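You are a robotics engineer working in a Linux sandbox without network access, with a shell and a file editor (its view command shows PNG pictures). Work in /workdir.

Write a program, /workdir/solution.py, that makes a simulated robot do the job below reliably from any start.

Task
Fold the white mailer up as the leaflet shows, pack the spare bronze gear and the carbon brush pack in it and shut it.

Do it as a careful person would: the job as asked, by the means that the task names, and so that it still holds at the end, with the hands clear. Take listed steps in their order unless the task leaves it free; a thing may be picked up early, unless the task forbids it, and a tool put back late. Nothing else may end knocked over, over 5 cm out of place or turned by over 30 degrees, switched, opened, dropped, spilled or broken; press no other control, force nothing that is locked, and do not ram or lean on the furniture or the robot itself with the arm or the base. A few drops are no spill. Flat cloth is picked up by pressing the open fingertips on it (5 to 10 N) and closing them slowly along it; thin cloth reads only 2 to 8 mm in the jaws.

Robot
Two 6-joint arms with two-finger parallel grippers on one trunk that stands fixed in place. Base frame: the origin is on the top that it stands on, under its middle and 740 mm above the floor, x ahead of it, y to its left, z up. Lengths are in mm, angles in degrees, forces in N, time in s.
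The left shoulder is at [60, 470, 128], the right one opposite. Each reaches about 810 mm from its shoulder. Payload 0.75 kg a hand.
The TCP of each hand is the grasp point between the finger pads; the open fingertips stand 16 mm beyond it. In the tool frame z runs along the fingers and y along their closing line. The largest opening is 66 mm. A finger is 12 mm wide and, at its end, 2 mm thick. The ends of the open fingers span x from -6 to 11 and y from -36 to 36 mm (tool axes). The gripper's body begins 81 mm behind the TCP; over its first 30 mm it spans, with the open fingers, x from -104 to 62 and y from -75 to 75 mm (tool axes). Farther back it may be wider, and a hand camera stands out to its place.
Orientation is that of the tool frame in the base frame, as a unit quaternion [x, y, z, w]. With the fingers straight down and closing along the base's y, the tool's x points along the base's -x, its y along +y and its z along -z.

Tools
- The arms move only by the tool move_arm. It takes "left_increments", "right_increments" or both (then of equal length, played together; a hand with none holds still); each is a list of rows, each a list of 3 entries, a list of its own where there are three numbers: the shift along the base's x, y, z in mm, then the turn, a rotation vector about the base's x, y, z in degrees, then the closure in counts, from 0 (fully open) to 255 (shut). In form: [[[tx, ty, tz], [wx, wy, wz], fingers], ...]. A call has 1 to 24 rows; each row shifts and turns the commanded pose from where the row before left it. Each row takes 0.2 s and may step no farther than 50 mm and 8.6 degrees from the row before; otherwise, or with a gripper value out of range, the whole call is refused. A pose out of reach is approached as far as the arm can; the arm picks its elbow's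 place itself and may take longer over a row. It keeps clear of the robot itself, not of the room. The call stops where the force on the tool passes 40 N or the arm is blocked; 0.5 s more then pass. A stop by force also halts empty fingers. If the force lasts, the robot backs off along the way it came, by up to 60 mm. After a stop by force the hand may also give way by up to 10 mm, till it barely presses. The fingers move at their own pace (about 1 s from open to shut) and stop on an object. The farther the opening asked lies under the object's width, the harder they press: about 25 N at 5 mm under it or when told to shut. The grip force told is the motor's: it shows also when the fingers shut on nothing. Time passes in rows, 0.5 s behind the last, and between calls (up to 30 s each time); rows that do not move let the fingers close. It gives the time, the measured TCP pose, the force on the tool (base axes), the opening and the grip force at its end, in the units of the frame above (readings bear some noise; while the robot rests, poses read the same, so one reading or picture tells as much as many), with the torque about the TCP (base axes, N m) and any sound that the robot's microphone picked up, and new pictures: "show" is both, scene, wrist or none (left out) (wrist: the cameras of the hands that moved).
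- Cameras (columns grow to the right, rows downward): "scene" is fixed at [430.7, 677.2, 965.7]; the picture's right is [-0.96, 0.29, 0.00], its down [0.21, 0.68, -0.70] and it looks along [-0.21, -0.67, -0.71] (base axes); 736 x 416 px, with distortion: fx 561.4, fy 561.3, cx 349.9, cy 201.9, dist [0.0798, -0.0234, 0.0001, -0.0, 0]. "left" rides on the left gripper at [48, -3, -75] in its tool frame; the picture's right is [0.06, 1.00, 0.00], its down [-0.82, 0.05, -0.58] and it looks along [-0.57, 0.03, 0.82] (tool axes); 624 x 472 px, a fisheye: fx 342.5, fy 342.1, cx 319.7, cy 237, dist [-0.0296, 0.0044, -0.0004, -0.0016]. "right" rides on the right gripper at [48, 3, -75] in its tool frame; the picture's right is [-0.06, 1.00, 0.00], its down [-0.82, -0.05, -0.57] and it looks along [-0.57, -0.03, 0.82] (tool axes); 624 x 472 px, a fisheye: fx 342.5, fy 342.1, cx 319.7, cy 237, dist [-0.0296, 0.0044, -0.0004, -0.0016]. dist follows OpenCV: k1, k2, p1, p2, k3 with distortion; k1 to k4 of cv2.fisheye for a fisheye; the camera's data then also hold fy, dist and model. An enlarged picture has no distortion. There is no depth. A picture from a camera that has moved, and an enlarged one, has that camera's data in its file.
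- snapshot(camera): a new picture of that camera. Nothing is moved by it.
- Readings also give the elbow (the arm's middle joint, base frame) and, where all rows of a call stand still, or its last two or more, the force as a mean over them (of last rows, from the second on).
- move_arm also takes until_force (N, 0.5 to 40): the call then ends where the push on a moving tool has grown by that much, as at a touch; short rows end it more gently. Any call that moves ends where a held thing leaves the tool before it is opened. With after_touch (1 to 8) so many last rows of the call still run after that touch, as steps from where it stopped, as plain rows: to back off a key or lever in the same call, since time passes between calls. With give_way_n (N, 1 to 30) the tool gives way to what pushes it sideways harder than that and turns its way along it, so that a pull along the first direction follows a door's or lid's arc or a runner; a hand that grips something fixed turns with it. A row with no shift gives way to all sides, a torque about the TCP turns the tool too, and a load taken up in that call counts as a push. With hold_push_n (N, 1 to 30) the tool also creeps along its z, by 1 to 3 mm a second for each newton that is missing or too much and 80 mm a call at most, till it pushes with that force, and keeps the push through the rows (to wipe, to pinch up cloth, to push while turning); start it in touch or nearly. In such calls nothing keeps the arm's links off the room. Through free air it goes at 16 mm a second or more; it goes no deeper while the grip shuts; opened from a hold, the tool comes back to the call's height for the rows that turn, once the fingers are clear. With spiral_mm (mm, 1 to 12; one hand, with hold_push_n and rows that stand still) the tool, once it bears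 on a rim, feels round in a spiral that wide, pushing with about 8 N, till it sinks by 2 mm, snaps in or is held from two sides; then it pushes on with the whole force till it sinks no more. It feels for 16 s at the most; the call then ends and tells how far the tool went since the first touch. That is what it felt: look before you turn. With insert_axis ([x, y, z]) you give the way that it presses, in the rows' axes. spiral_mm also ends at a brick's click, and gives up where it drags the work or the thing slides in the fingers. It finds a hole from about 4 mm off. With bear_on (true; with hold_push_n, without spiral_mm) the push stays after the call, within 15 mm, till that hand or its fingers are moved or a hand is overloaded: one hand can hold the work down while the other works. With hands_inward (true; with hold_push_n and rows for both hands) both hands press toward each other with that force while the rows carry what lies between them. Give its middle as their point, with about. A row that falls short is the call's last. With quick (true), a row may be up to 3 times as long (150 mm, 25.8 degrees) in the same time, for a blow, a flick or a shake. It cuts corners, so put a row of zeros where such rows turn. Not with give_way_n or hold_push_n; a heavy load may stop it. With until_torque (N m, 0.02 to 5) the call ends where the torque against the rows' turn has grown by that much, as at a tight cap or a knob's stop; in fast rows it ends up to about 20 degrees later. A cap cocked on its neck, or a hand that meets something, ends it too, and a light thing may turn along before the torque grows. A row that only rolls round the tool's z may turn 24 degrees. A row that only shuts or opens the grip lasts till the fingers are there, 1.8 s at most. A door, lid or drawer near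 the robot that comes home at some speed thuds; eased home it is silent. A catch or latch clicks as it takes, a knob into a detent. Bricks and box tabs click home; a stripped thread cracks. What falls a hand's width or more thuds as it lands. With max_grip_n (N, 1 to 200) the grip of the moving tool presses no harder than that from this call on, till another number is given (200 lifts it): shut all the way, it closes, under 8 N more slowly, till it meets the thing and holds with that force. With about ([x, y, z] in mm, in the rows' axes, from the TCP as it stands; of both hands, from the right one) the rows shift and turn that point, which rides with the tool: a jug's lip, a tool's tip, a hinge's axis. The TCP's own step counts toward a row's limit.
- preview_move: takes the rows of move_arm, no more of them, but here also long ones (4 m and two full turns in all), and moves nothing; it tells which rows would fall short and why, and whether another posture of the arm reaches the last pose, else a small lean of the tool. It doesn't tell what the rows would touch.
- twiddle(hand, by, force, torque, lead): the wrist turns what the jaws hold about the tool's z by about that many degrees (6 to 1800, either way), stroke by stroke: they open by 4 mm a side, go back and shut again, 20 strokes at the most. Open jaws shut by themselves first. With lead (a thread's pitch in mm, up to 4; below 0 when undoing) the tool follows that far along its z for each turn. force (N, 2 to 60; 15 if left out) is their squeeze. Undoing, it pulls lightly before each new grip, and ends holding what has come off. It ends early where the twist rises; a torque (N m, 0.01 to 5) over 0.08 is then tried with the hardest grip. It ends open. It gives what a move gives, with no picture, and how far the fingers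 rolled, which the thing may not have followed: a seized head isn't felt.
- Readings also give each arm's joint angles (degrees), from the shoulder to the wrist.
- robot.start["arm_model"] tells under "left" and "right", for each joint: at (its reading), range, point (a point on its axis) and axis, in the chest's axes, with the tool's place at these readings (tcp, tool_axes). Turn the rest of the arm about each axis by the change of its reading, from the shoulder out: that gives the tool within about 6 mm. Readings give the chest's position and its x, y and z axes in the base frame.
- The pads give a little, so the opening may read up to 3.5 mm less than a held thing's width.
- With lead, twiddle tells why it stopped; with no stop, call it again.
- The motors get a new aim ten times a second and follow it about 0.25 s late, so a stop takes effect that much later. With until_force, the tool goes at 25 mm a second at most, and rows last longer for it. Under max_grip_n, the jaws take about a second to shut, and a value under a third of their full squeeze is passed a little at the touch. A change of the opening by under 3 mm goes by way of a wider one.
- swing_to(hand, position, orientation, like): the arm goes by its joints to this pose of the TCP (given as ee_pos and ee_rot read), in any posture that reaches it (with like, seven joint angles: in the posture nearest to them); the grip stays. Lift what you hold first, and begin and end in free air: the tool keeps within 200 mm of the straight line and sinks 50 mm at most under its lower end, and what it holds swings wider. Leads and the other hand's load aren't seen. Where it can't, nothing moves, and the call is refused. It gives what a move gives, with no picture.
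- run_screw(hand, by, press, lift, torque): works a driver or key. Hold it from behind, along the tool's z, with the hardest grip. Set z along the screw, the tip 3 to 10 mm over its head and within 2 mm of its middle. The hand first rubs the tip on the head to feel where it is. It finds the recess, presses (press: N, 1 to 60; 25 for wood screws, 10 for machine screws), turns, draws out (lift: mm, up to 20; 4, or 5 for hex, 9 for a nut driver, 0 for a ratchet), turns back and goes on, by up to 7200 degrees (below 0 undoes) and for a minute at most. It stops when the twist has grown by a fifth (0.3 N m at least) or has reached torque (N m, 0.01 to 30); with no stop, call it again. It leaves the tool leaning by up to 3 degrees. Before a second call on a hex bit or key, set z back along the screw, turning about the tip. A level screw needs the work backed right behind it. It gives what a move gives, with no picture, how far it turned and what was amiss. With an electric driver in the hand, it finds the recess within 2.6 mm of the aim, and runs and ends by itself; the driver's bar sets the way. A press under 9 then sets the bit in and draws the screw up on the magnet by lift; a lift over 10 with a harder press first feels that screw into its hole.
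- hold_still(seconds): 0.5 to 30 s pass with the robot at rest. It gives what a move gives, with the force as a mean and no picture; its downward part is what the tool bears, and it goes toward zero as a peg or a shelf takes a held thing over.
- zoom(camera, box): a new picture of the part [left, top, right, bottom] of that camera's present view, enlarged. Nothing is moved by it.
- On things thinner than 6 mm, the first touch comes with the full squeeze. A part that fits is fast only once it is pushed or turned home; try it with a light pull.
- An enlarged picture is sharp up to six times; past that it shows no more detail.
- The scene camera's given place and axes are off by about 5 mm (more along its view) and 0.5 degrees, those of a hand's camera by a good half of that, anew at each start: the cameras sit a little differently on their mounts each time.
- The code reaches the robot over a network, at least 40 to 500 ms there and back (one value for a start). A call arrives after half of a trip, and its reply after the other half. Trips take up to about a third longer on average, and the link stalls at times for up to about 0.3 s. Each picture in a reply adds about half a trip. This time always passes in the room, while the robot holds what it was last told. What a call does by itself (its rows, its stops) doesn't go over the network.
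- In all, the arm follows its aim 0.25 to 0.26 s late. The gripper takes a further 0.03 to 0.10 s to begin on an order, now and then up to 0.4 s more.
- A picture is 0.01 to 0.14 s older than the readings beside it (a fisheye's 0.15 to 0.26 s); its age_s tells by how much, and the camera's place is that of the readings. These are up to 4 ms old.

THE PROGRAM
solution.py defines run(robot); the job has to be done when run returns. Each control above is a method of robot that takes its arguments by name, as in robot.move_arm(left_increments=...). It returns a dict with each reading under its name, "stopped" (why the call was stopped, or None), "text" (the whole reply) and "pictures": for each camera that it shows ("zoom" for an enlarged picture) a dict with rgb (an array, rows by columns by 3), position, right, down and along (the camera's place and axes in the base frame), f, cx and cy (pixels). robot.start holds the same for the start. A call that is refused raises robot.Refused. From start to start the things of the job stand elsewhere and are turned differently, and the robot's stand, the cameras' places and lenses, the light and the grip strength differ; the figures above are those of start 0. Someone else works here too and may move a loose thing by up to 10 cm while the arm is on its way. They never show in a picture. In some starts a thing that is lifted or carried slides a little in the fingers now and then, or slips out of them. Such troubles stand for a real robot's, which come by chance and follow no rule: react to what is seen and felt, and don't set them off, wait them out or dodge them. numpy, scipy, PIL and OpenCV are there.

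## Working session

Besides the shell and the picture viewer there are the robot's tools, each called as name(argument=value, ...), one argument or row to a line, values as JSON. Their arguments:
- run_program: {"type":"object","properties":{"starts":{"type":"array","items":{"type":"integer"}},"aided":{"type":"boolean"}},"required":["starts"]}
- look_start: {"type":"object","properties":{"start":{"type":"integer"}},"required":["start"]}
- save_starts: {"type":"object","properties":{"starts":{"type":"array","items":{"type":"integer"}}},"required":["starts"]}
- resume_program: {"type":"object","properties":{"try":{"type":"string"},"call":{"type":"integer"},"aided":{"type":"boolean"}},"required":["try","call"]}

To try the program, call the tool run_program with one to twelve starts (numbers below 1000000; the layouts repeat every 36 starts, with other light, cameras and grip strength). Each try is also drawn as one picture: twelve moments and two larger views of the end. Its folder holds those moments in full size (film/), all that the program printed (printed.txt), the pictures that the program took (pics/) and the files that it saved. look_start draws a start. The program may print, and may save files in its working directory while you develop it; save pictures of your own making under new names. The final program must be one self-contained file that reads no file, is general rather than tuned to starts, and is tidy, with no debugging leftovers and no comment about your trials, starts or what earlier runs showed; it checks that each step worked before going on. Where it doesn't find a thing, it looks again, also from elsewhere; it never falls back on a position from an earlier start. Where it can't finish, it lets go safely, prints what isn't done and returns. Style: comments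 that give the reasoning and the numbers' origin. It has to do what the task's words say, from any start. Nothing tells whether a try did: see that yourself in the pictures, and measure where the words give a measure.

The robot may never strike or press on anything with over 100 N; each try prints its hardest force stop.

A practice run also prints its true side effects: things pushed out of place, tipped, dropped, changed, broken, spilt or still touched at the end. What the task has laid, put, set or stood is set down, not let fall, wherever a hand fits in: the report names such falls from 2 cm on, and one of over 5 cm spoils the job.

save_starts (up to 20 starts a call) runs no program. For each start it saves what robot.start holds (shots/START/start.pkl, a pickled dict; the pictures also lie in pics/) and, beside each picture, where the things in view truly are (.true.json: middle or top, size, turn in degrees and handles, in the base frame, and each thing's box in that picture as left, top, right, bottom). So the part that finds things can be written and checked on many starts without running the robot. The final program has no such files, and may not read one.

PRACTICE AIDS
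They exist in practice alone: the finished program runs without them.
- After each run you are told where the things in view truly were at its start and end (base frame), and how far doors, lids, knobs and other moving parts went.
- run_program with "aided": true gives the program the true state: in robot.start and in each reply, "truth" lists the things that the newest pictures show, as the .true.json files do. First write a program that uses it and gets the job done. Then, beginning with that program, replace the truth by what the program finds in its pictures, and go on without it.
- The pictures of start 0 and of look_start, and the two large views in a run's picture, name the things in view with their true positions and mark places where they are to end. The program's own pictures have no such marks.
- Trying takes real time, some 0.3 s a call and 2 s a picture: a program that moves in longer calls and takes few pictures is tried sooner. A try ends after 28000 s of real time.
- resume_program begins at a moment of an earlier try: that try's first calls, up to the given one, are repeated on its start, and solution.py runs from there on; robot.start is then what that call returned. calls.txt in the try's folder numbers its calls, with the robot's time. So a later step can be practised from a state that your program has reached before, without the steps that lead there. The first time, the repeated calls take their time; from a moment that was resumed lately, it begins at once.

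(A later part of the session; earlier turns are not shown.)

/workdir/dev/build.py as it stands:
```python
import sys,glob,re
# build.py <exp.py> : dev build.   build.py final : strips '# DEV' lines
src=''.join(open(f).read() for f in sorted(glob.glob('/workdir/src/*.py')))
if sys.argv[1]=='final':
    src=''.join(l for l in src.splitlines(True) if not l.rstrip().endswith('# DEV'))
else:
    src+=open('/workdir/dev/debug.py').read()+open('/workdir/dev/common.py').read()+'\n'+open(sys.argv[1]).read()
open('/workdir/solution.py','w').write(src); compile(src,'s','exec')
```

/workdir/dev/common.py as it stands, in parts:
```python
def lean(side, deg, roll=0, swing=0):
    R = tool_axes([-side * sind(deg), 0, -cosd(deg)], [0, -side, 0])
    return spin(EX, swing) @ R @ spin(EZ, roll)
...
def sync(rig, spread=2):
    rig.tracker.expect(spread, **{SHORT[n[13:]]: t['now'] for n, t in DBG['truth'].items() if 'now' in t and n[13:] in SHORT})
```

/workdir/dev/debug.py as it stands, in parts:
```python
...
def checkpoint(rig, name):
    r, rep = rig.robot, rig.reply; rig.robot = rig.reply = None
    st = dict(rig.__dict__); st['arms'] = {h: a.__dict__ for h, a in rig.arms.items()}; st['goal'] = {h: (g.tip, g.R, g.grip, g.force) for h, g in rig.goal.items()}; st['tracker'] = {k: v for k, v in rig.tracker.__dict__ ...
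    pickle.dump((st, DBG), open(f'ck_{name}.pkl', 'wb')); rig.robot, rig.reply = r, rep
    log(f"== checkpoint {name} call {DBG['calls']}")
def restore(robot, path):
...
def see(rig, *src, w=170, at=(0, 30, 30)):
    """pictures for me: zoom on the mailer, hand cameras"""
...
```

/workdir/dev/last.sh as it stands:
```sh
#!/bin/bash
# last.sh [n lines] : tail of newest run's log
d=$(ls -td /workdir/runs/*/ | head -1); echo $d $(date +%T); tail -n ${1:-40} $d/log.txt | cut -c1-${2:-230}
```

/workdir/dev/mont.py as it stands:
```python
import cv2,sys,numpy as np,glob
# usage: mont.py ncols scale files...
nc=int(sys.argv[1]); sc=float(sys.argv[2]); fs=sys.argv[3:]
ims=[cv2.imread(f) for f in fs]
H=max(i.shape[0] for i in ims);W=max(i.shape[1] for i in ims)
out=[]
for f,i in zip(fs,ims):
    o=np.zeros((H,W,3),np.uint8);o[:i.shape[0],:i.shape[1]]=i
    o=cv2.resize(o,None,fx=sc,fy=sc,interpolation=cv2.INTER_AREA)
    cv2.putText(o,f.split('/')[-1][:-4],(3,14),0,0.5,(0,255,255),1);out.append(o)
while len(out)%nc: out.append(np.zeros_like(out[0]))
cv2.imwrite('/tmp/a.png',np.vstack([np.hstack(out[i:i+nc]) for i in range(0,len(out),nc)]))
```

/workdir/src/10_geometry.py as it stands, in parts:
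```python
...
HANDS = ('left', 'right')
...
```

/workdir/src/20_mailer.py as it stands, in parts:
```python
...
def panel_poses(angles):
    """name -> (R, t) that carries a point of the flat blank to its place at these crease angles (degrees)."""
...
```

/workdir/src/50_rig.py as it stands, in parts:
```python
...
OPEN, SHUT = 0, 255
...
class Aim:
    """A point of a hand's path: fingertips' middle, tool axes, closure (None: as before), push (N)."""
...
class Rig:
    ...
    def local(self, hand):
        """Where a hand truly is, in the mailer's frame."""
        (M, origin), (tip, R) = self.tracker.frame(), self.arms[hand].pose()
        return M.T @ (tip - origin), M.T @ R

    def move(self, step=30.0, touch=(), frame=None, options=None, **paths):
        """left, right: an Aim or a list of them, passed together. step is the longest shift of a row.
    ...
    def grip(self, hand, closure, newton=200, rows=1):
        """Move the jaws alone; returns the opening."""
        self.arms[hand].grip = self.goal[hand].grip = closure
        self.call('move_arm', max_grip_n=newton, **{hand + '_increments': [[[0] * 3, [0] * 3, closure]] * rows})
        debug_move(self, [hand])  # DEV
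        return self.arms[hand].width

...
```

View /tmp/a.png

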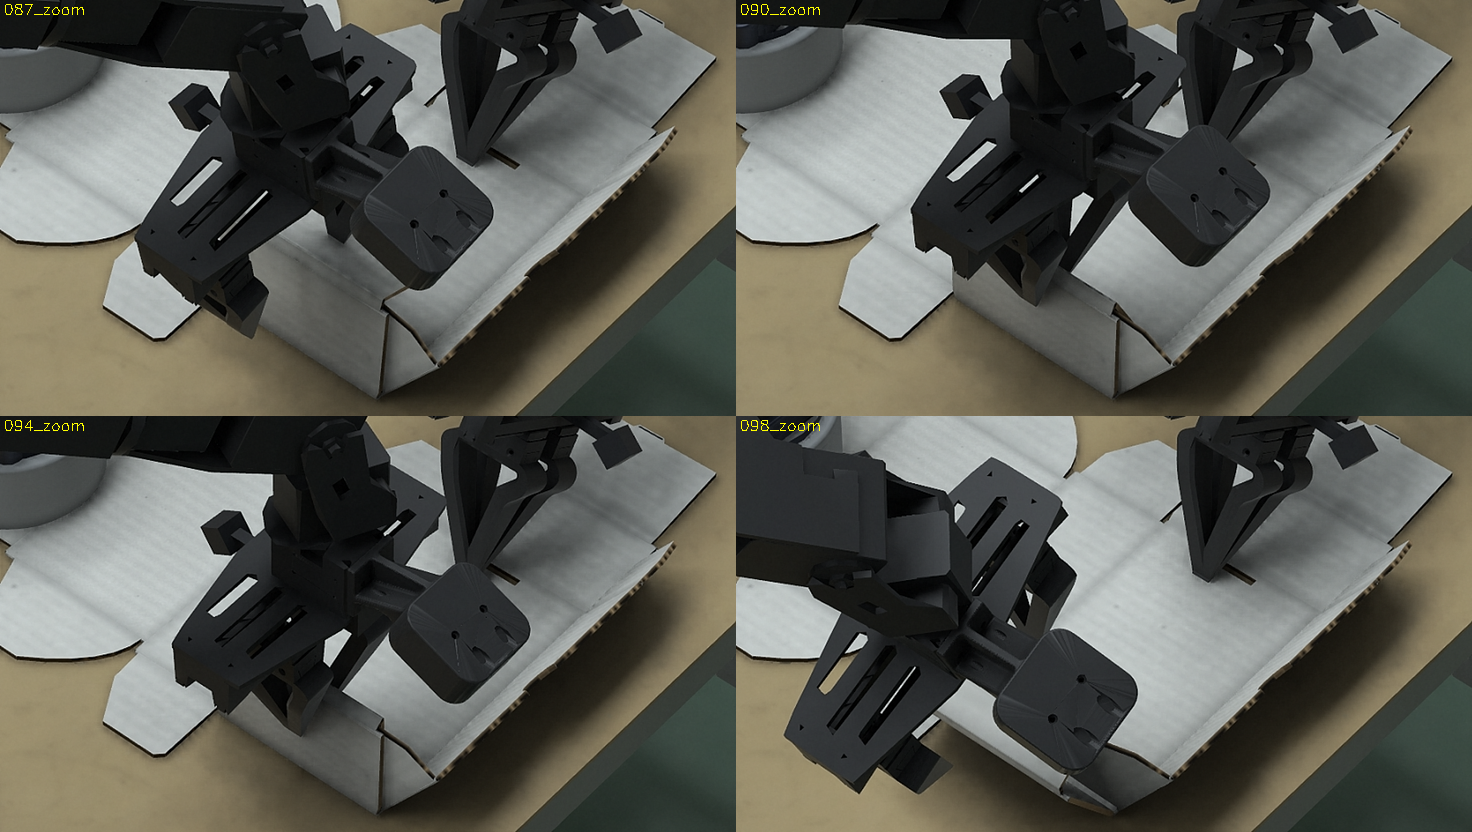

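```bash
cd /workdir
cat > dev/e16.py <<'E'
@guarded
def run(robot):
    rig = restore(robot, '/workdir/runs/035_start32/ck_a.pkl'); tr = rig.tracker
    V = lean(-1, 0, 90)
    rig.move(right=Aim((-80, 0, 29), V, 255 * (1 - 12 / 66)), step=4, touch=HANDS)
    for z in (24, 19, 14, 10):
        rig.move(right=Aim((-80, 0, z), V, force=(0, 0, -8)), step=3, touch=HANDS)
    checkpoint(rig, 'a')
    rig.grip('right', SHUT); see(rig, 'zoom', w=120); checkpoint(rig, 'b')
    rig.grip('right', 150)
    rig.move(right=[Aim((-80, 0, 90), V), Aim((-140, -20, 110), lean(-1, 25, 90), OPEN)], step=25)
    see(rig, 'zoom', 'right', w=120); checkpoint(rig, 'c')
E
python3 dev/build.py dev/e16.py
```

```text
(no output)
```

resume_program(
  try="035_start32",
  call=70,
  aided=true,
)

```text
start 32: the program ran to its end; ended at 109 s after 11 calls; force stops 0; side effects: none; picture: runs/036_start32/film.png
truly, at the start (base frame, mm): white mailer middle [247.0, 25.0, 2.0], turned 93.0 degrees; spare bronze gear middle [277.0, -340.0, 8.0], turned -72.0 degrees; white mailer inside top [243.0, 25.0, 3.0], turned 93.0 degrees; carbon brush pack middle [60.0, -215.0, 9.0], turned 138.0 degrees; white mailer front wall middle [325.0, 29.0, 2.0], turned to 0.0 degrees (shut 90.0, open 0.0); white mailer left front ear middle [329.0, -72.0, 2.0], turned to -0.0 degrees (shut 90.0, open 0.0); white mailer left outer wall middle [253.0, -87.0, 2.0], turned to -0.0 degrees (shut 90.0, open 0.0); white mailer left wall top middle [254.0, -119.0, 2.0], turned to -0.0 degrees (shut 90.0, open 0.0); white mailer back wall middle [169.0, 22.0, 2.0], turned to -0.0 degrees (shut 90.0, open 0.0); white mailer left back ear middle [176.0, -79.0, 2.0], turned to 0.0 degrees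 (shut 90.0, open 0.0); white mailer left inner wall middle [256.0, -151.0, 2.0], turned to -0.0 degrees (shut 90.0, open 0.0); white mailer right front ear middle [319.0, 130.0, 2.0], turned to -0.0 degrees (shut 90.0, open 0.0); white mailer right outer wall middle [242.0, 138.0, 2.0], turned to -0.0 degrees (shut 90.0, open 0.0); white mailer right back ear middle [166.0, 123.0, 2.0], turned to 0.0 degrees (shut 90.0, open 0.0); white mailer right wall top middle [240.0, 170.0, 2.0], turned to -0.0 degrees (shut 90.0, open 0.0); white mailer lid middle [93.0, 18.0, 2.0], turned to -0.0 degrees (shut 90.0, open 0.0)
truly, at the end (base frame, mm): white mailer middle [244.0, 24.0, 2.0], turned 91.0 degrees; spare bronze gear middle [277.0, -340.0, 8.0], turned -72.0 degrees; white mailer inside top [240.0, 24.0, 3.0], turned 91.0 degrees; carbon brush pack middle [60.0, -215.0, 9.0], turned 138.0 degrees; white mailer right outer wall middle [243.0, 137.0, 2.0], turned to 0.7 degrees (shut 90.0, open 0.0); white mailer right back ear middle [167.0, 125.0, 2.0], turned to 1.3 degrees (shut 90.0, open 0.0); white mailer right wall top middle [243.0, 169.0, 2.0], turned to -0.0 degrees (shut 90.0, open 0.0); white mailer left inner wall middle [246.0, -71.0, 67.0], turned to 71.1 degrees (shut 90.0, open 0.0); white mailer right front ear middle [307.0, 126.0, 25.0], turned to -0.0 degrees (shut 90.0, open 0.0); white mailer left wall top middle [246.0, -95.0, 51.0], turned to 28.6 degrees (shut 90.0, open 0.0); white mailer back wall middle [166.0, 23.0, 2.0], turned to -0.2 degrees (shut 90.0, open 0.0); white mailer right inner wall middle [242.0, 201.0, 3.0], turned to -0.0 degrees (shut 90.0, open 0.0); white mailer front wall middle [309.0, 25.0, 26.0], turned to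 58.1 degrees (shut 90.0, open 0.0); white mailer left front ear middle [292.0, -61.0, 36.0], turned to 72.9 degrees (shut 90.0, open 0.0); white mailer left outer wall middle [246.0, -77.0, 25.0], turned to 52.2 degrees (shut 90.0, open 0.0); white mailer right lid wing middle [89.0, 116.0, 2.0], turned to 1.4 degrees (shut 90.0, open 0.0)
truly, parts that move: white mailer front wall turns from 90 (shut) to 0 (open) degrees: 0 at the start, 0 to 58.1 on the way, 58.1 at the end; white mailer left front ear turns from 90 (shut) to 0 (open) degrees: -0 at the start, -0 to 96.8 on the way, 72.9 at the end; white mailer left outer wall turns from 90 (shut) to 0 (open) degrees: -0 at the start, -0 to 94.2 on the way, 52.2 at the end; white mailer left wall top turns from 90 (shut) to 0 (open) degrees: -0 at the start, -0 to 56.3 on the way, 28.6 at the end; white mailer back wall turns from 90 (shut) to 0 (open) degrees: -0 at the start, -0.2 to -0 on the way, -0.2 at the end; white mailer left back ear turns from 90 (shut) to 0 (open) degrees: 0 at the start, 0 to 0 on the way, 0 at the end; white mailer left inner wall turns from 90 (shut) to 0 (open) degrees: -0 at the start, -0 to 126.8 on the way, 71.1 at the end; white mailer right front ear turns from 90 (shut) to 0 (open) degrees: -0 at the start, -0.1 to -0 on the way, -0 at the end
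```

```bash
cd /workdir; dev/last.sh 60 | cut -c1-170
```

```text
/workdir/runs/036_start32/ 12:38:44
#71 100s/25 R[-75.4   2.9  29. ] e[ 4.6  2.9 -0. ] F[  8  -2 -12] w15.4 | M(243,28,2) y91 t0 front=56 fe-=90 o-=90 t-=42 i-=125
#72 101s/27 R[-76.9   3.1  27.2] e[3.1 3.1 3.2] F[ 8 -3 17] w13.4 | M(243,28,2) y91 t0 front=56 fe-=90 o-=90 t-=47 i-=124
#73 102s/29 R[-77.2   3.5  20.1] e[2.8 3.5 1.1] F[ 6 -1 13] w13.1 | M(243,28,2) y91 t0 front=57 fe-=90 o-=90 t-=51 i-=123
#74 103s/32 R[-77.5   3.8  12.6] e[ 2.5  3.8 -1.4] F[ 3 -2 12] w12.8 | M(243,28,2) y91 t0 front=57 fe-=90 o-=90 t-=52 i-=123
   ! stopped in row 2 (right hand): the held thing left the tool; the commanded pose is now the measured one
#75 104s/35 R[-78.5   3.9   8.2] e[0. 0. 0.] F[0 0 0] w12.8 | M(243,27,2) y91 t0 front=58 fe-=90 o-=90 t-=55 i-=121
== checkpoint a call 75
#76 105s/38 R[-79.5   3.8   7.9] e[-1.  -0.2 -0.3] F[ 2 -1  0] w8.0 | M(243,27,2) y91 t0 front=58 fe-=90 o-=90 t-=56 i-=123
#77 see zoom | M(243,27,2) y91 t0 front=58 fe-=90 o-=90 t-=56 i-=123
== checkpoint b call 77
#78 106s/42 R[-78.3   3.5   8.6] e[ 0.2 -0.4  0.4] F[-2  1  0] w27.2 | M(243,27,2) y91 t0 front=58 fe-=89 o-=90 t-=51 i-=118
#79 109s/46 R[-137.8  -22.4  117.9] e[ 2.2 -2.4  7.9] F[10 -8  0] | M(244,24,2) y91 t0 front=58 fe-=73 o-=52 t-=29 i-=71 be+=1 w+=1
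#80 see zoom | M(244,24,2) y91 t0 front=58 fe-=73 o-=52 t-=29 i-=71 be+=1 w+=1
#81 see right | M(244,24,2) y91 t0 front=58 fe-=73 o-=52 t-=29 i-=71 be+=1 w+=1
== checkpoint c call 81
```

```bash
cd /workdir
cat > dev/e15.py <<'E'
@guarded
def run(robot):
    rig = restore(robot, '/workdir/runs/033_start32/ck_d.pkl'); tr = rig.tracker
    def inner(o, t, i, rho=17, off=1, w=66, ln=12):
        P, T = panel_poses({'outer-': o, 'top-': t, 'inner-': i})['inner-']; R = lean(-1, ln, 90)
        y = R[:, 1] * np.sign(R[0, 1])
        return Aim(P @ np.array([-148.1 - rho, 0, -off]) + T - (w / 2 + 1) * y, R, 255 * (1 - w / 66))
    sync(rig); rig.move(right=[Aim((-135, 0, 125), lean(-1, 15, 90)), inner(51, 0, 27, rho=72, off=35), inner(51, 0, 27, off=30)], step=25)
    for p in (((51, 0, 27, 17, 12), (70, 2, 32, 17, 6), (88, 6, 40)), ((98, 20, 48),), ((98, 45, 50),), ((94, 68, 52),)):
        rig.move(right=[inner(*a) for a in p], step=8, touch=HANDS)
    see(rig, 'zoom', w=120)
    rig.move(right=[inner(92, 72, 54, w=w) for w in (58, 50, 42, 34)], step=5, touch=HANDS)
    rig.move(right=[inner(90, 85, 58, w=26, ln=8)], step=3, touch=HANDS)
    rig.move(right=[inner(90, 90, 72, w=19, ln=4, rho=20)], step=3, touch=HANDS)
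    see(rig, 'zoom', w=120)
    V = lean(-1, 0, 90)
    rig.move(right=Aim((-80, 0, 34), V), step=3, touch=HANDS); checkpoint(rig, 'a')
    rig.grip('right', SHUT); see(rig, 'zoom', w=120); checkpoint(rig, 'b')
    rig.grip('right', 150)
    rig.move(right=[Aim((-80, 0, 90), V), Aim((-140, -20, 110), lean(-1, 25, 90), OPEN)], step=25)
    see(rig, 'zoom', 'right', w=120); checkpoint(rig, 'c')
E
python3 dev/build.py dev/e15.py; python3 dev/fake.py | head -3
```

```text
== a 18 s
== b 19 s
== c 23 s
```

resume_program(
  try="033_start32",
  call=62,
  aided=true,
)

```text
start 32: the program ran to its end; ended at 108 s after 17 calls; force stops 0; side effects: spares box is still touched; picture: runs/037_start32/film.png
truly, at the start (base frame, mm): white mailer middle [247.0, 25.0, 2.0], turned 93.0 degrees; spare bronze gear middle [277.0, -340.0, 8.0], turned -72.0 degrees; white mailer inside top [243.0, 25.0, 3.0], turned 93.0 degrees; carbon brush pack middle [60.0, -215.0, 9.0], turned 138.0 degrees; white mailer front wall middle [325.0, 29.0, 2.0], turned to 0.0 degrees (shut 90.0, open 0.0); white mailer left front ear middle [329.0, -72.0, 2.0], turned to -0.0 degrees (shut 90.0, open 0.0); white mailer left outer wall middle [253.0, -87.0, 2.0], turned to -0.0 degrees (shut 90.0, open 0.0); white mailer left wall top middle [254.0, -119.0, 2.0], turned to -0.0 degrees (shut 90.0, open 0.0); white mailer back wall middle [169.0, 22.0, 2.0], turned to -0.0 degrees (shut 90.0, open 0.0); white mailer left back ear middle [176.0, -79.0, 2.0], turned to 0.0 degrees (shut 90.0, open 0.0); white mailer left inner wall middle [256.0, -151.0, 2.0], turned to -0.0 degrees (shut 90.0, open 0.0); white mailer right front ear middle [319.0, 130.0, 2.0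], turned to -0.0 degrees (shut 90.0, open 0.0); white mailer right outer wall middle [242.0, 138.0, 2.0], turned to -0.0 degrees (shut 90.0, open 0.0); white mailer right back ear middle [166.0, 123.0, 2.0], turned to 0.0 degrees (shut 90.0, open 0.0); white mailer right wall top middle [240.0, 170.0, 2.0], turned to -0.0 degrees (shut 90.0, open 0.0); white mailer lid middle [93.0, 18.0, 2.0], turned to -0.0 degrees (shut 90.0, open 0.0)
truly, at the end (base frame, mm): white mailer middle [244.0, 28.0, 2.0], turned 91.0 degrees; spare bronze gear middle [277.0, -340.0, 8.0], turned -72.0 degrees; white mailer inside top [240.0, 28.0, 3.0], turned 91.0 degrees; carbon brush pack middle [60.0, -215.0, 9.0], turned 138.0 degrees; white mailer right outer wall middle [241.0, 140.0, 2.0], turned to 0.1 degrees (shut 90.0, open 0.0); white mailer right back ear middle [165.0, 128.0, 2.0], turned to 0.1 degrees (shut 90.0, open 0.0); white mailer left inner wall middle [245.0, -68.0, 73.0], turned to 72.8 degrees (shut 90.0, open 0.0); white mailer right wall top middle [241.0, 173.0, 2.0], turned to -0.0 degrees (shut 90.0, open 0.0); white mailer left wall top middle [246.0, -89.0, 53.0], turned to 13.0 degrees (shut 90.0, open 0.0); white mailer right front ear middle [306.0, 130.0, 24.0], turned to -0.1 degrees (shut 90.0, open 0.0); white mailer back wall middle [165.0, 26.0, 2.0], turned to 0.0 degrees (shut 90.0, open 0.0); white mailer right inner wall middle [240.0, 204.0, 2.0], turned to -0.0 degrees (shut 90.0, open 0.0); white mailer front wall middle [309.0, 29.0, 25.0], turned to 55.3 degrees (shut 90.0, open 0.0); white mailer left front ear middle [293.0, -57.0, 36.0], turned to 72.8 degrees (shut 90.0, open 0.0); white mailer left outer wall middle [246.0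, -72.0, 26.0], turned to 55.8 degrees (shut 90.0, open 0.0); white mailer right lid wing middle [87.0, 118.0, 2.0], turned to 0.0 degrees (shut 90.0, open 0.0)
truly, parts that move: white mailer front wall turns from 90 (shut) to 0 (open) degrees: 0 at the start, 0 to 55.4 on the way, 55.3 at the end; white mailer left front ear turns from 90 (shut) to 0 (open) degrees: -0 at the start, -0 to 119.1 on the way, 72.8 at the end; white mailer left outer wall turns from 90 (shut) to 0 (open) degrees: -0 at the start, -0 to 105.2 on the way, 55.8 at the end; white mailer left wall top turns from 90 (shut) to 0 (open) degrees: -0 at the start, -0 to 31.4 on the way, 13 at the end; white mailer back wall turns from 90 (shut) to 0 (open) degrees: -0 at the start, -0 to -0 on the way, 0 at the end; white mailer left back ear turns from 90 (shut) to 0 (open) degrees: 0 at the start, 0 to 0 on the way, 0 at the end; white mailer left inner wall turns from 90 (shut) to 0 (open) degrees: -0 at the start, -0 to 128.6 on the way, 72.8 at the end; white mailer right front ear turns from 90 (shut) to 0 (open) degrees: -0 at the start, -0.1 to -0 on the way, -0.1 at the end
```

```bash
cd /workdir; dev/last.sh 60 | cut -c1-170;  python3 dev/mont.py 2 1 runs/037_start32/pics/*zoom.png
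```

```text
/workdir/runs/037_start32/ 12:42:51
#63 90s/6 R[-191.9    0.3   54.5] e[-0.2  0.3 -0.4] F[ 1 -1  4] | M(244,28,2) y91 t0 front=55 fe-=73 o-=51 i-=27
#64 94s/14 R[-108.7   -0.9   73.9] e[-0.6 -0.9  0.7] F[-10   5   0] | M(244,28,2) y91 t0 front=55 fe-=90 o-=90 t-=2 i-=31
#65 95s/17 R[-88.8  -0.7  66.8] e[ 0.6 -0.7  2.4] F[-10   4   2] | M(244,28,2) y91 t0 front=55 fe-=112 o-=103 t-=7 i-=42
#66 96s/18 R[-83.2  -0.7  60.4] e[ 2.7 -0.7  5.8] F[-1  2  8] | M(244,28,2) y91 t0 front=55 fe-=119 o-=105 t-=12 i-=55
#67 97s/20 R[-87.9  -0.6  51.1] e[ 2.7 -0.6  4.1] F[ 7 -3  5] | M(244,28,2) y91 t0 front=54 fe-=109 o-=102 t-=15 i-=98
#68 see zoom | M(244,28,2) y91 t0 front=54 fe-=104 o-=98 t-=14 i-=99
#69 99s/24 R[-77.2  -0.7  51.6] e[ 0.2 -0.7  2.5] F[-10   4   0] w33.9 | M(244,28,2) y91 t0 front=54 fe-=87 o-=86 t-=10 i-=111
#70 100s/27 R[-76.2  -0.2  50.5] e[ 1.9 -0.2  4.4] F[-8  4  2] w26.6 | M(244,28,2) y91 t0 front=54 fe-=87 o-=86 t-=8 i-=121
#71 101s/30 R[-74.2  -0.3  47.8] e[ 4.2 -0.3  7.3] F[-8  4  6] w18.9 | M(244,28,2) y91 t0 front=54 fe-=90 o-=90 t-=13 i-=129
#72 see zoom | M(244,28,2) y91 t0 front=54 fe-=90 o-=90 t-=14 i-=128
#73 102s/34 R[-73.9  -0.5  44.1] e[ 6.1 -0.5 10.1] F[-6  3  9] w19.5 | M(244,28,2) y91 t0 front=55 fe-=90 o-=90 t-=20 i-=127
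== checkpoint a call 73
#74 104s/37 R[-75.6  -0.3  43.3] e[ 4.4 -0.3  9.3] F[-4  2 14] w15.0 | M(244,28,2) y91 t0 front=55 fe-=90 o-=90 t-=31 i-=126
#75 see zoom | M(244,28,2) y91 t0 front=55 fe-=90 o-=90 t-=31 i-=125
== checkpoint b call 75
#76 106s/42 R[-75.   -0.1  43.8] e[ 5.  -0.1  9.8] F[-4  2  1] w27.5 | M(244,28,2) y91 t0 front=55 fe-=88 o-=88 t-=23 i-=119
#77 108s/47 R[-140.4  -20.6  111.1] e[-0.4 -0.6  1.1] F[ 9 -8  0] | M(244,28,2) y91 t0 front=55 fe-=73 o-=56 t-=13 i-=73
#78 see zoom | M(244,28,2) y91 t0 front=55 fe-=73 o-=56 t-=13 i-=73
#79 see right | M(244,28,2) y91 t0 front=55 fe-=73 o-=56 t-=13 i-=73
== checkpoint c call 79
```

```bash
cd /workdir
cat > dev/e16.py <<'E'
@guarded
def run(robot):
    rig = restore(robot, '/workdir/runs/035_start32/ck_b.pkl'); tr = rig.tracker
    V = lean(-1, 0, 90)
    rig.grip('right', SHUT, 10); p = rig.local('right')[0]
    for z, f in ((0, 10), (-2, 16), (-4, 20), (-7, 22), (-10, 22)):
        if not rig.move(right=Aim((-79, p[1], p[2] + z), V, force=(0, 0, -f)), step=3, touch=HANDS): break
    checkpoint(rig, 'a'); see(rig, 'zoom', w=120); p = rig.local('right')[0]
    rig.move(right=Aim(p, V), touch=HANDS)
    rig.grip('right', 150)
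    rig.move(right=[Aim((-80, 0, 90), V), Aim((-140, -20, 110), lean(-1, 25, 90), OPEN)], step=25)
    see(rig, 'zoom', 'right', w=120); checkpoint(rig, 'c')
E
python3 dev/build.py dev/e16.py
```

```text
(no output)
```

resume_program(
  try="035_start32",
  call=72,
  aided=true,
)

```text
start 32: the program ran to its end; ended at 112 s after 12 calls; force stops 0; side effects: spares box is still touched; picture: runs/038_start32/film.png
truly, at the start (base frame, mm): white mailer middle [247.0, 25.0, 2.0], turned 93.0 degrees; spare bronze gear middle [277.0, -340.0, 8.0], turned -72.0 degrees; white mailer inside top [243.0, 25.0, 3.0], turned 93.0 degrees; carbon brush pack middle [60.0, -215.0, 9.0], turned 138.0 degrees; white mailer front wall middle [325.0, 29.0, 2.0], turned to 0.0 degrees (shut 90.0, open 0.0); white mailer left front ear middle [329.0, -72.0, 2.0], turned to -0.0 degrees (shut 90.0, open 0.0); white mailer left outer wall middle [253.0, -87.0, 2.0], turned to -0.0 degrees (shut 90.0, open 0.0); white mailer left wall top middle [254.0, -119.0, 2.0], turned to -0.0 degrees (shut 90.0, open 0.0); white mailer back wall middle [169.0, 22.0, 2.0], turned to -0.0 degrees (shut 90.0, open 0.0); white mailer left back ear middle [176.0, -79.0, 2.0], turned to 0.0 degrees (shut 90.0, open 0.0); white mailer left inner wall middle [256.0, -151.0, 2.0], turned to -0.0 degrees (shut 90.0, open 0.0); white mailer right front ear middle [319.0, 130.0, 2.0], turned to -0.0 degrees (shut 90.0, open 0.0); white mailer right outer wall middle [242.0, 138.0, 2.0], turned to -0.0 degrees (shut 90.0, open 0.0); white mailer right back ear middle [166.0, 123.0, 2.0], turned to 0.0 degrees (shut 90.0, open 0.0); white mailer right wall top middle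 [240.0, 170.0, 2.0], turned to -0.0 degrees (shut 90.0, open 0.0); white mailer lid middle [93.0, 18.0, 2.0], turned to -0.0 degrees (shut 90.0, open 0.0)
truly, at the end (base frame, mm): white mailer middle [244.0, 28.0, 2.0], turned 91.0 degrees; spare bronze gear middle [277.0, -340.0, 8.0], turned -72.0 degrees; white mailer inside top [240.0, 28.0, 3.0], turned 91.0 degrees; carbon brush pack middle [60.0, -215.0, 9.0], turned 138.0 degrees; white mailer right outer wall middle [241.0, 140.0, 2.0], turned to 0.2 degrees (shut 90.0, open 0.0); white mailer right back ear middle [165.0, 128.0, 2.0], turned to 0.2 degrees (shut 90.0, open 0.0); white mailer right wall top middle [241.0, 173.0, 2.0], turned to -0.0 degrees (shut 90.0, open 0.0); white mailer left wall top middle [246.0, -91.0, 51.0], turned to 32.7 degrees (shut 90.0, open 0.0); white mailer left inner wall middle [245.0, -66.0, 66.0], turned to 71.2 degrees (shut 90.0, open 0.0); white mailer right front ear middle [305.0, 130.0, 25.0], turned to -0.1 degrees (shut 90.0, open 0.0); white mailer back wall middle [165.0, 26.0, 2.0], turned to 0.0 degrees (shut 90.0, open 0.0); white mailer front wall middle [308.0, 29.0, 26.0], turned to 58.5 degrees (shut 90.0, open 0.0); white mailer right inner wall middle [240.0, 204.0, 2.0], turned to -0.0 degrees (shut 90.0, open 0.0); white mailer left front ear middle [291.0, -57.0, 36.0], turned to 72.8 degrees (shut 90.0, open 0.0); white mailer left outer wall middle [246.0, -73.0, 25.0], turned to 52.2 degrees (shut 90.0, open 0.0); white mailer right lid wing middle [87.0, 118.0, 2.0], turned to 0.1 degrees (shut 90.0, open 0.0)
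truly, parts that move: white mailer front wall turns from 90 (shut) to 0 (open) degrees: 0 at the start, 0 to 58.5 on the way, 58.5 at the end; white mailer left front ear turns from 90 (shut) to 0 (open) degrees: -0 at the start, -0 to 89.8 on the way, 72.8 at the end; white mailer left outer wall turns from 90 (shut) to 0 (open) degrees: -0 at the start, -0 to 90.3 on the way, 52.2 at the end; white mailer left wall top turns from 90 (shut) to 0 (open) degrees: -0 at the start, -0 to 59.7 on the way, 32.7 at the end; white mailer back wall turns from 90 (shut) to 0 (open) degrees: -0 at the start, -0 to -0 on the way, 0 at the end; white mailer left back ear turns from 90 (shut) to 0 (open) degrees: 0 at the start, 0 to 0 on the way, 0 at the end; white mailer left inner wall turns from 90 (shut) to 0 (open) degrees: -0 at the start, -0 to 124.7 on the way, 71.2 at the end; white mailer right front ear turns from 90 (shut) to 0 (open) degrees: -0 at the start, -0.1 to -0 on the way, -0.1 at the end
```

```bash
cd /workdir; dev/last.sh 60 | cut -c1-170
```

```text
/workdir/runs/038_start32/ 12:46:17
#73 101s/8 R[-78.7   2.2  25.3] e[1.3 2.2 3.3] F[-3  1 10] w9.0 | M(244,28,2) y91 t0 front=57 fe-=90 o-=90 t-=54 i-=124
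#74 102s/10 R[-79.3   2.1  25. ] e[-0.3 -0.1 -0.3] F[-4  1 13] w8.3 | M(244,28,2) y91 t0 front=57 fe-=90 o-=90 t-=57 i-=122
#75 103s/12 R[-79.    2.2  23.9] e[-0.   0.   0.6] F[-3  0 21] w8.3 | M(244,28,2) y91 t0 front=57 fe-=90 o-=90 t-=58 i-=122
#76 104s/15 R[-78.9   2.3  21.4] e[0.1 0.1 0.1] F[ 2 -2 25] w9.0 | M(244,28,2) y91 t0 front=58 fe-=90 o-=90 t-=58 i-=121
#77 105s/16 R[-79.2   2.6  16.4] e[-0.2  0.5 -1.9] F[-2  0 24] w9.0 | M(244,28,2) y91 t0 front=58 fe-=90 o-=90 t-=59 i-=121
#78 106s/18 R[-79.3   2.9  13. ] e[-0.3  0.7 -2.3] F[ 1 -2 24] w9.0 | M(244,28,2) y91 t0 front=58 fe-=90 o-=90 t-=59 i-=120
== checkpoint a call 78
#79 see zoom | M(244,28,2) y91 t0 front=58 fe-=90 o-=90 t-=60 i-=120
#80 108s/23 R[-79.    3.1  12. ] e[ 0.3  0.3 -1. ] F[ 6 -4 -8] w8.3 | M(244,28,2) y91 t0 front=58 fe-=90 o-=90 t-=60 i-=120
#81 109s/25 R[-76.3   3.2  15.8] e[3.  0.3 2.7] F[ 3 -1 -5] w27.5 | M(244,28,2) y91 t0 front=58 fe-=89 o-=89 t-=50 i-=115
#82 111s/31 R[-138.6  -20.2  111.5] e[ 1.4 -0.2  1.5] F[ 9 -7 -1] | M(244,28,2) y91 t0 front=58 fe-=73 o-=52 t-=33 i-=71
#83 see zoom | M(244,28,2) y91 t0 front=58 fe-=73 o-=52 t-=33 i-=71
#84 see right | M(244,28,2) y91 t0 front=58 fe-=73 o-=52 t-=33 i-=71
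== checkpoint c call 84
```

```bash
cd /workdir; ls; ls src dev
```

```text
dev
geo.py
pics
runs
sheet.py
shots
solution.py
src
start0
dev:
base0.py
base1.py
build.py
cam.py
common.py
debug.py
e1.py
e10.py
e11.py
e12.py
e13.py
e14.py
e15.py
e16.py
e2.py
e3.py
e4.py
e5.py
e6.py
e7.py
e8.py
e9.py
errfit.py
fake.py
fitcam.py
kin.py
last.sh
model.py
mont.py
off.py

src:
10_geometry.py
20_mailer.py
30_arm.py
40_tracker.py
50_rig.py
60_moves.py
```

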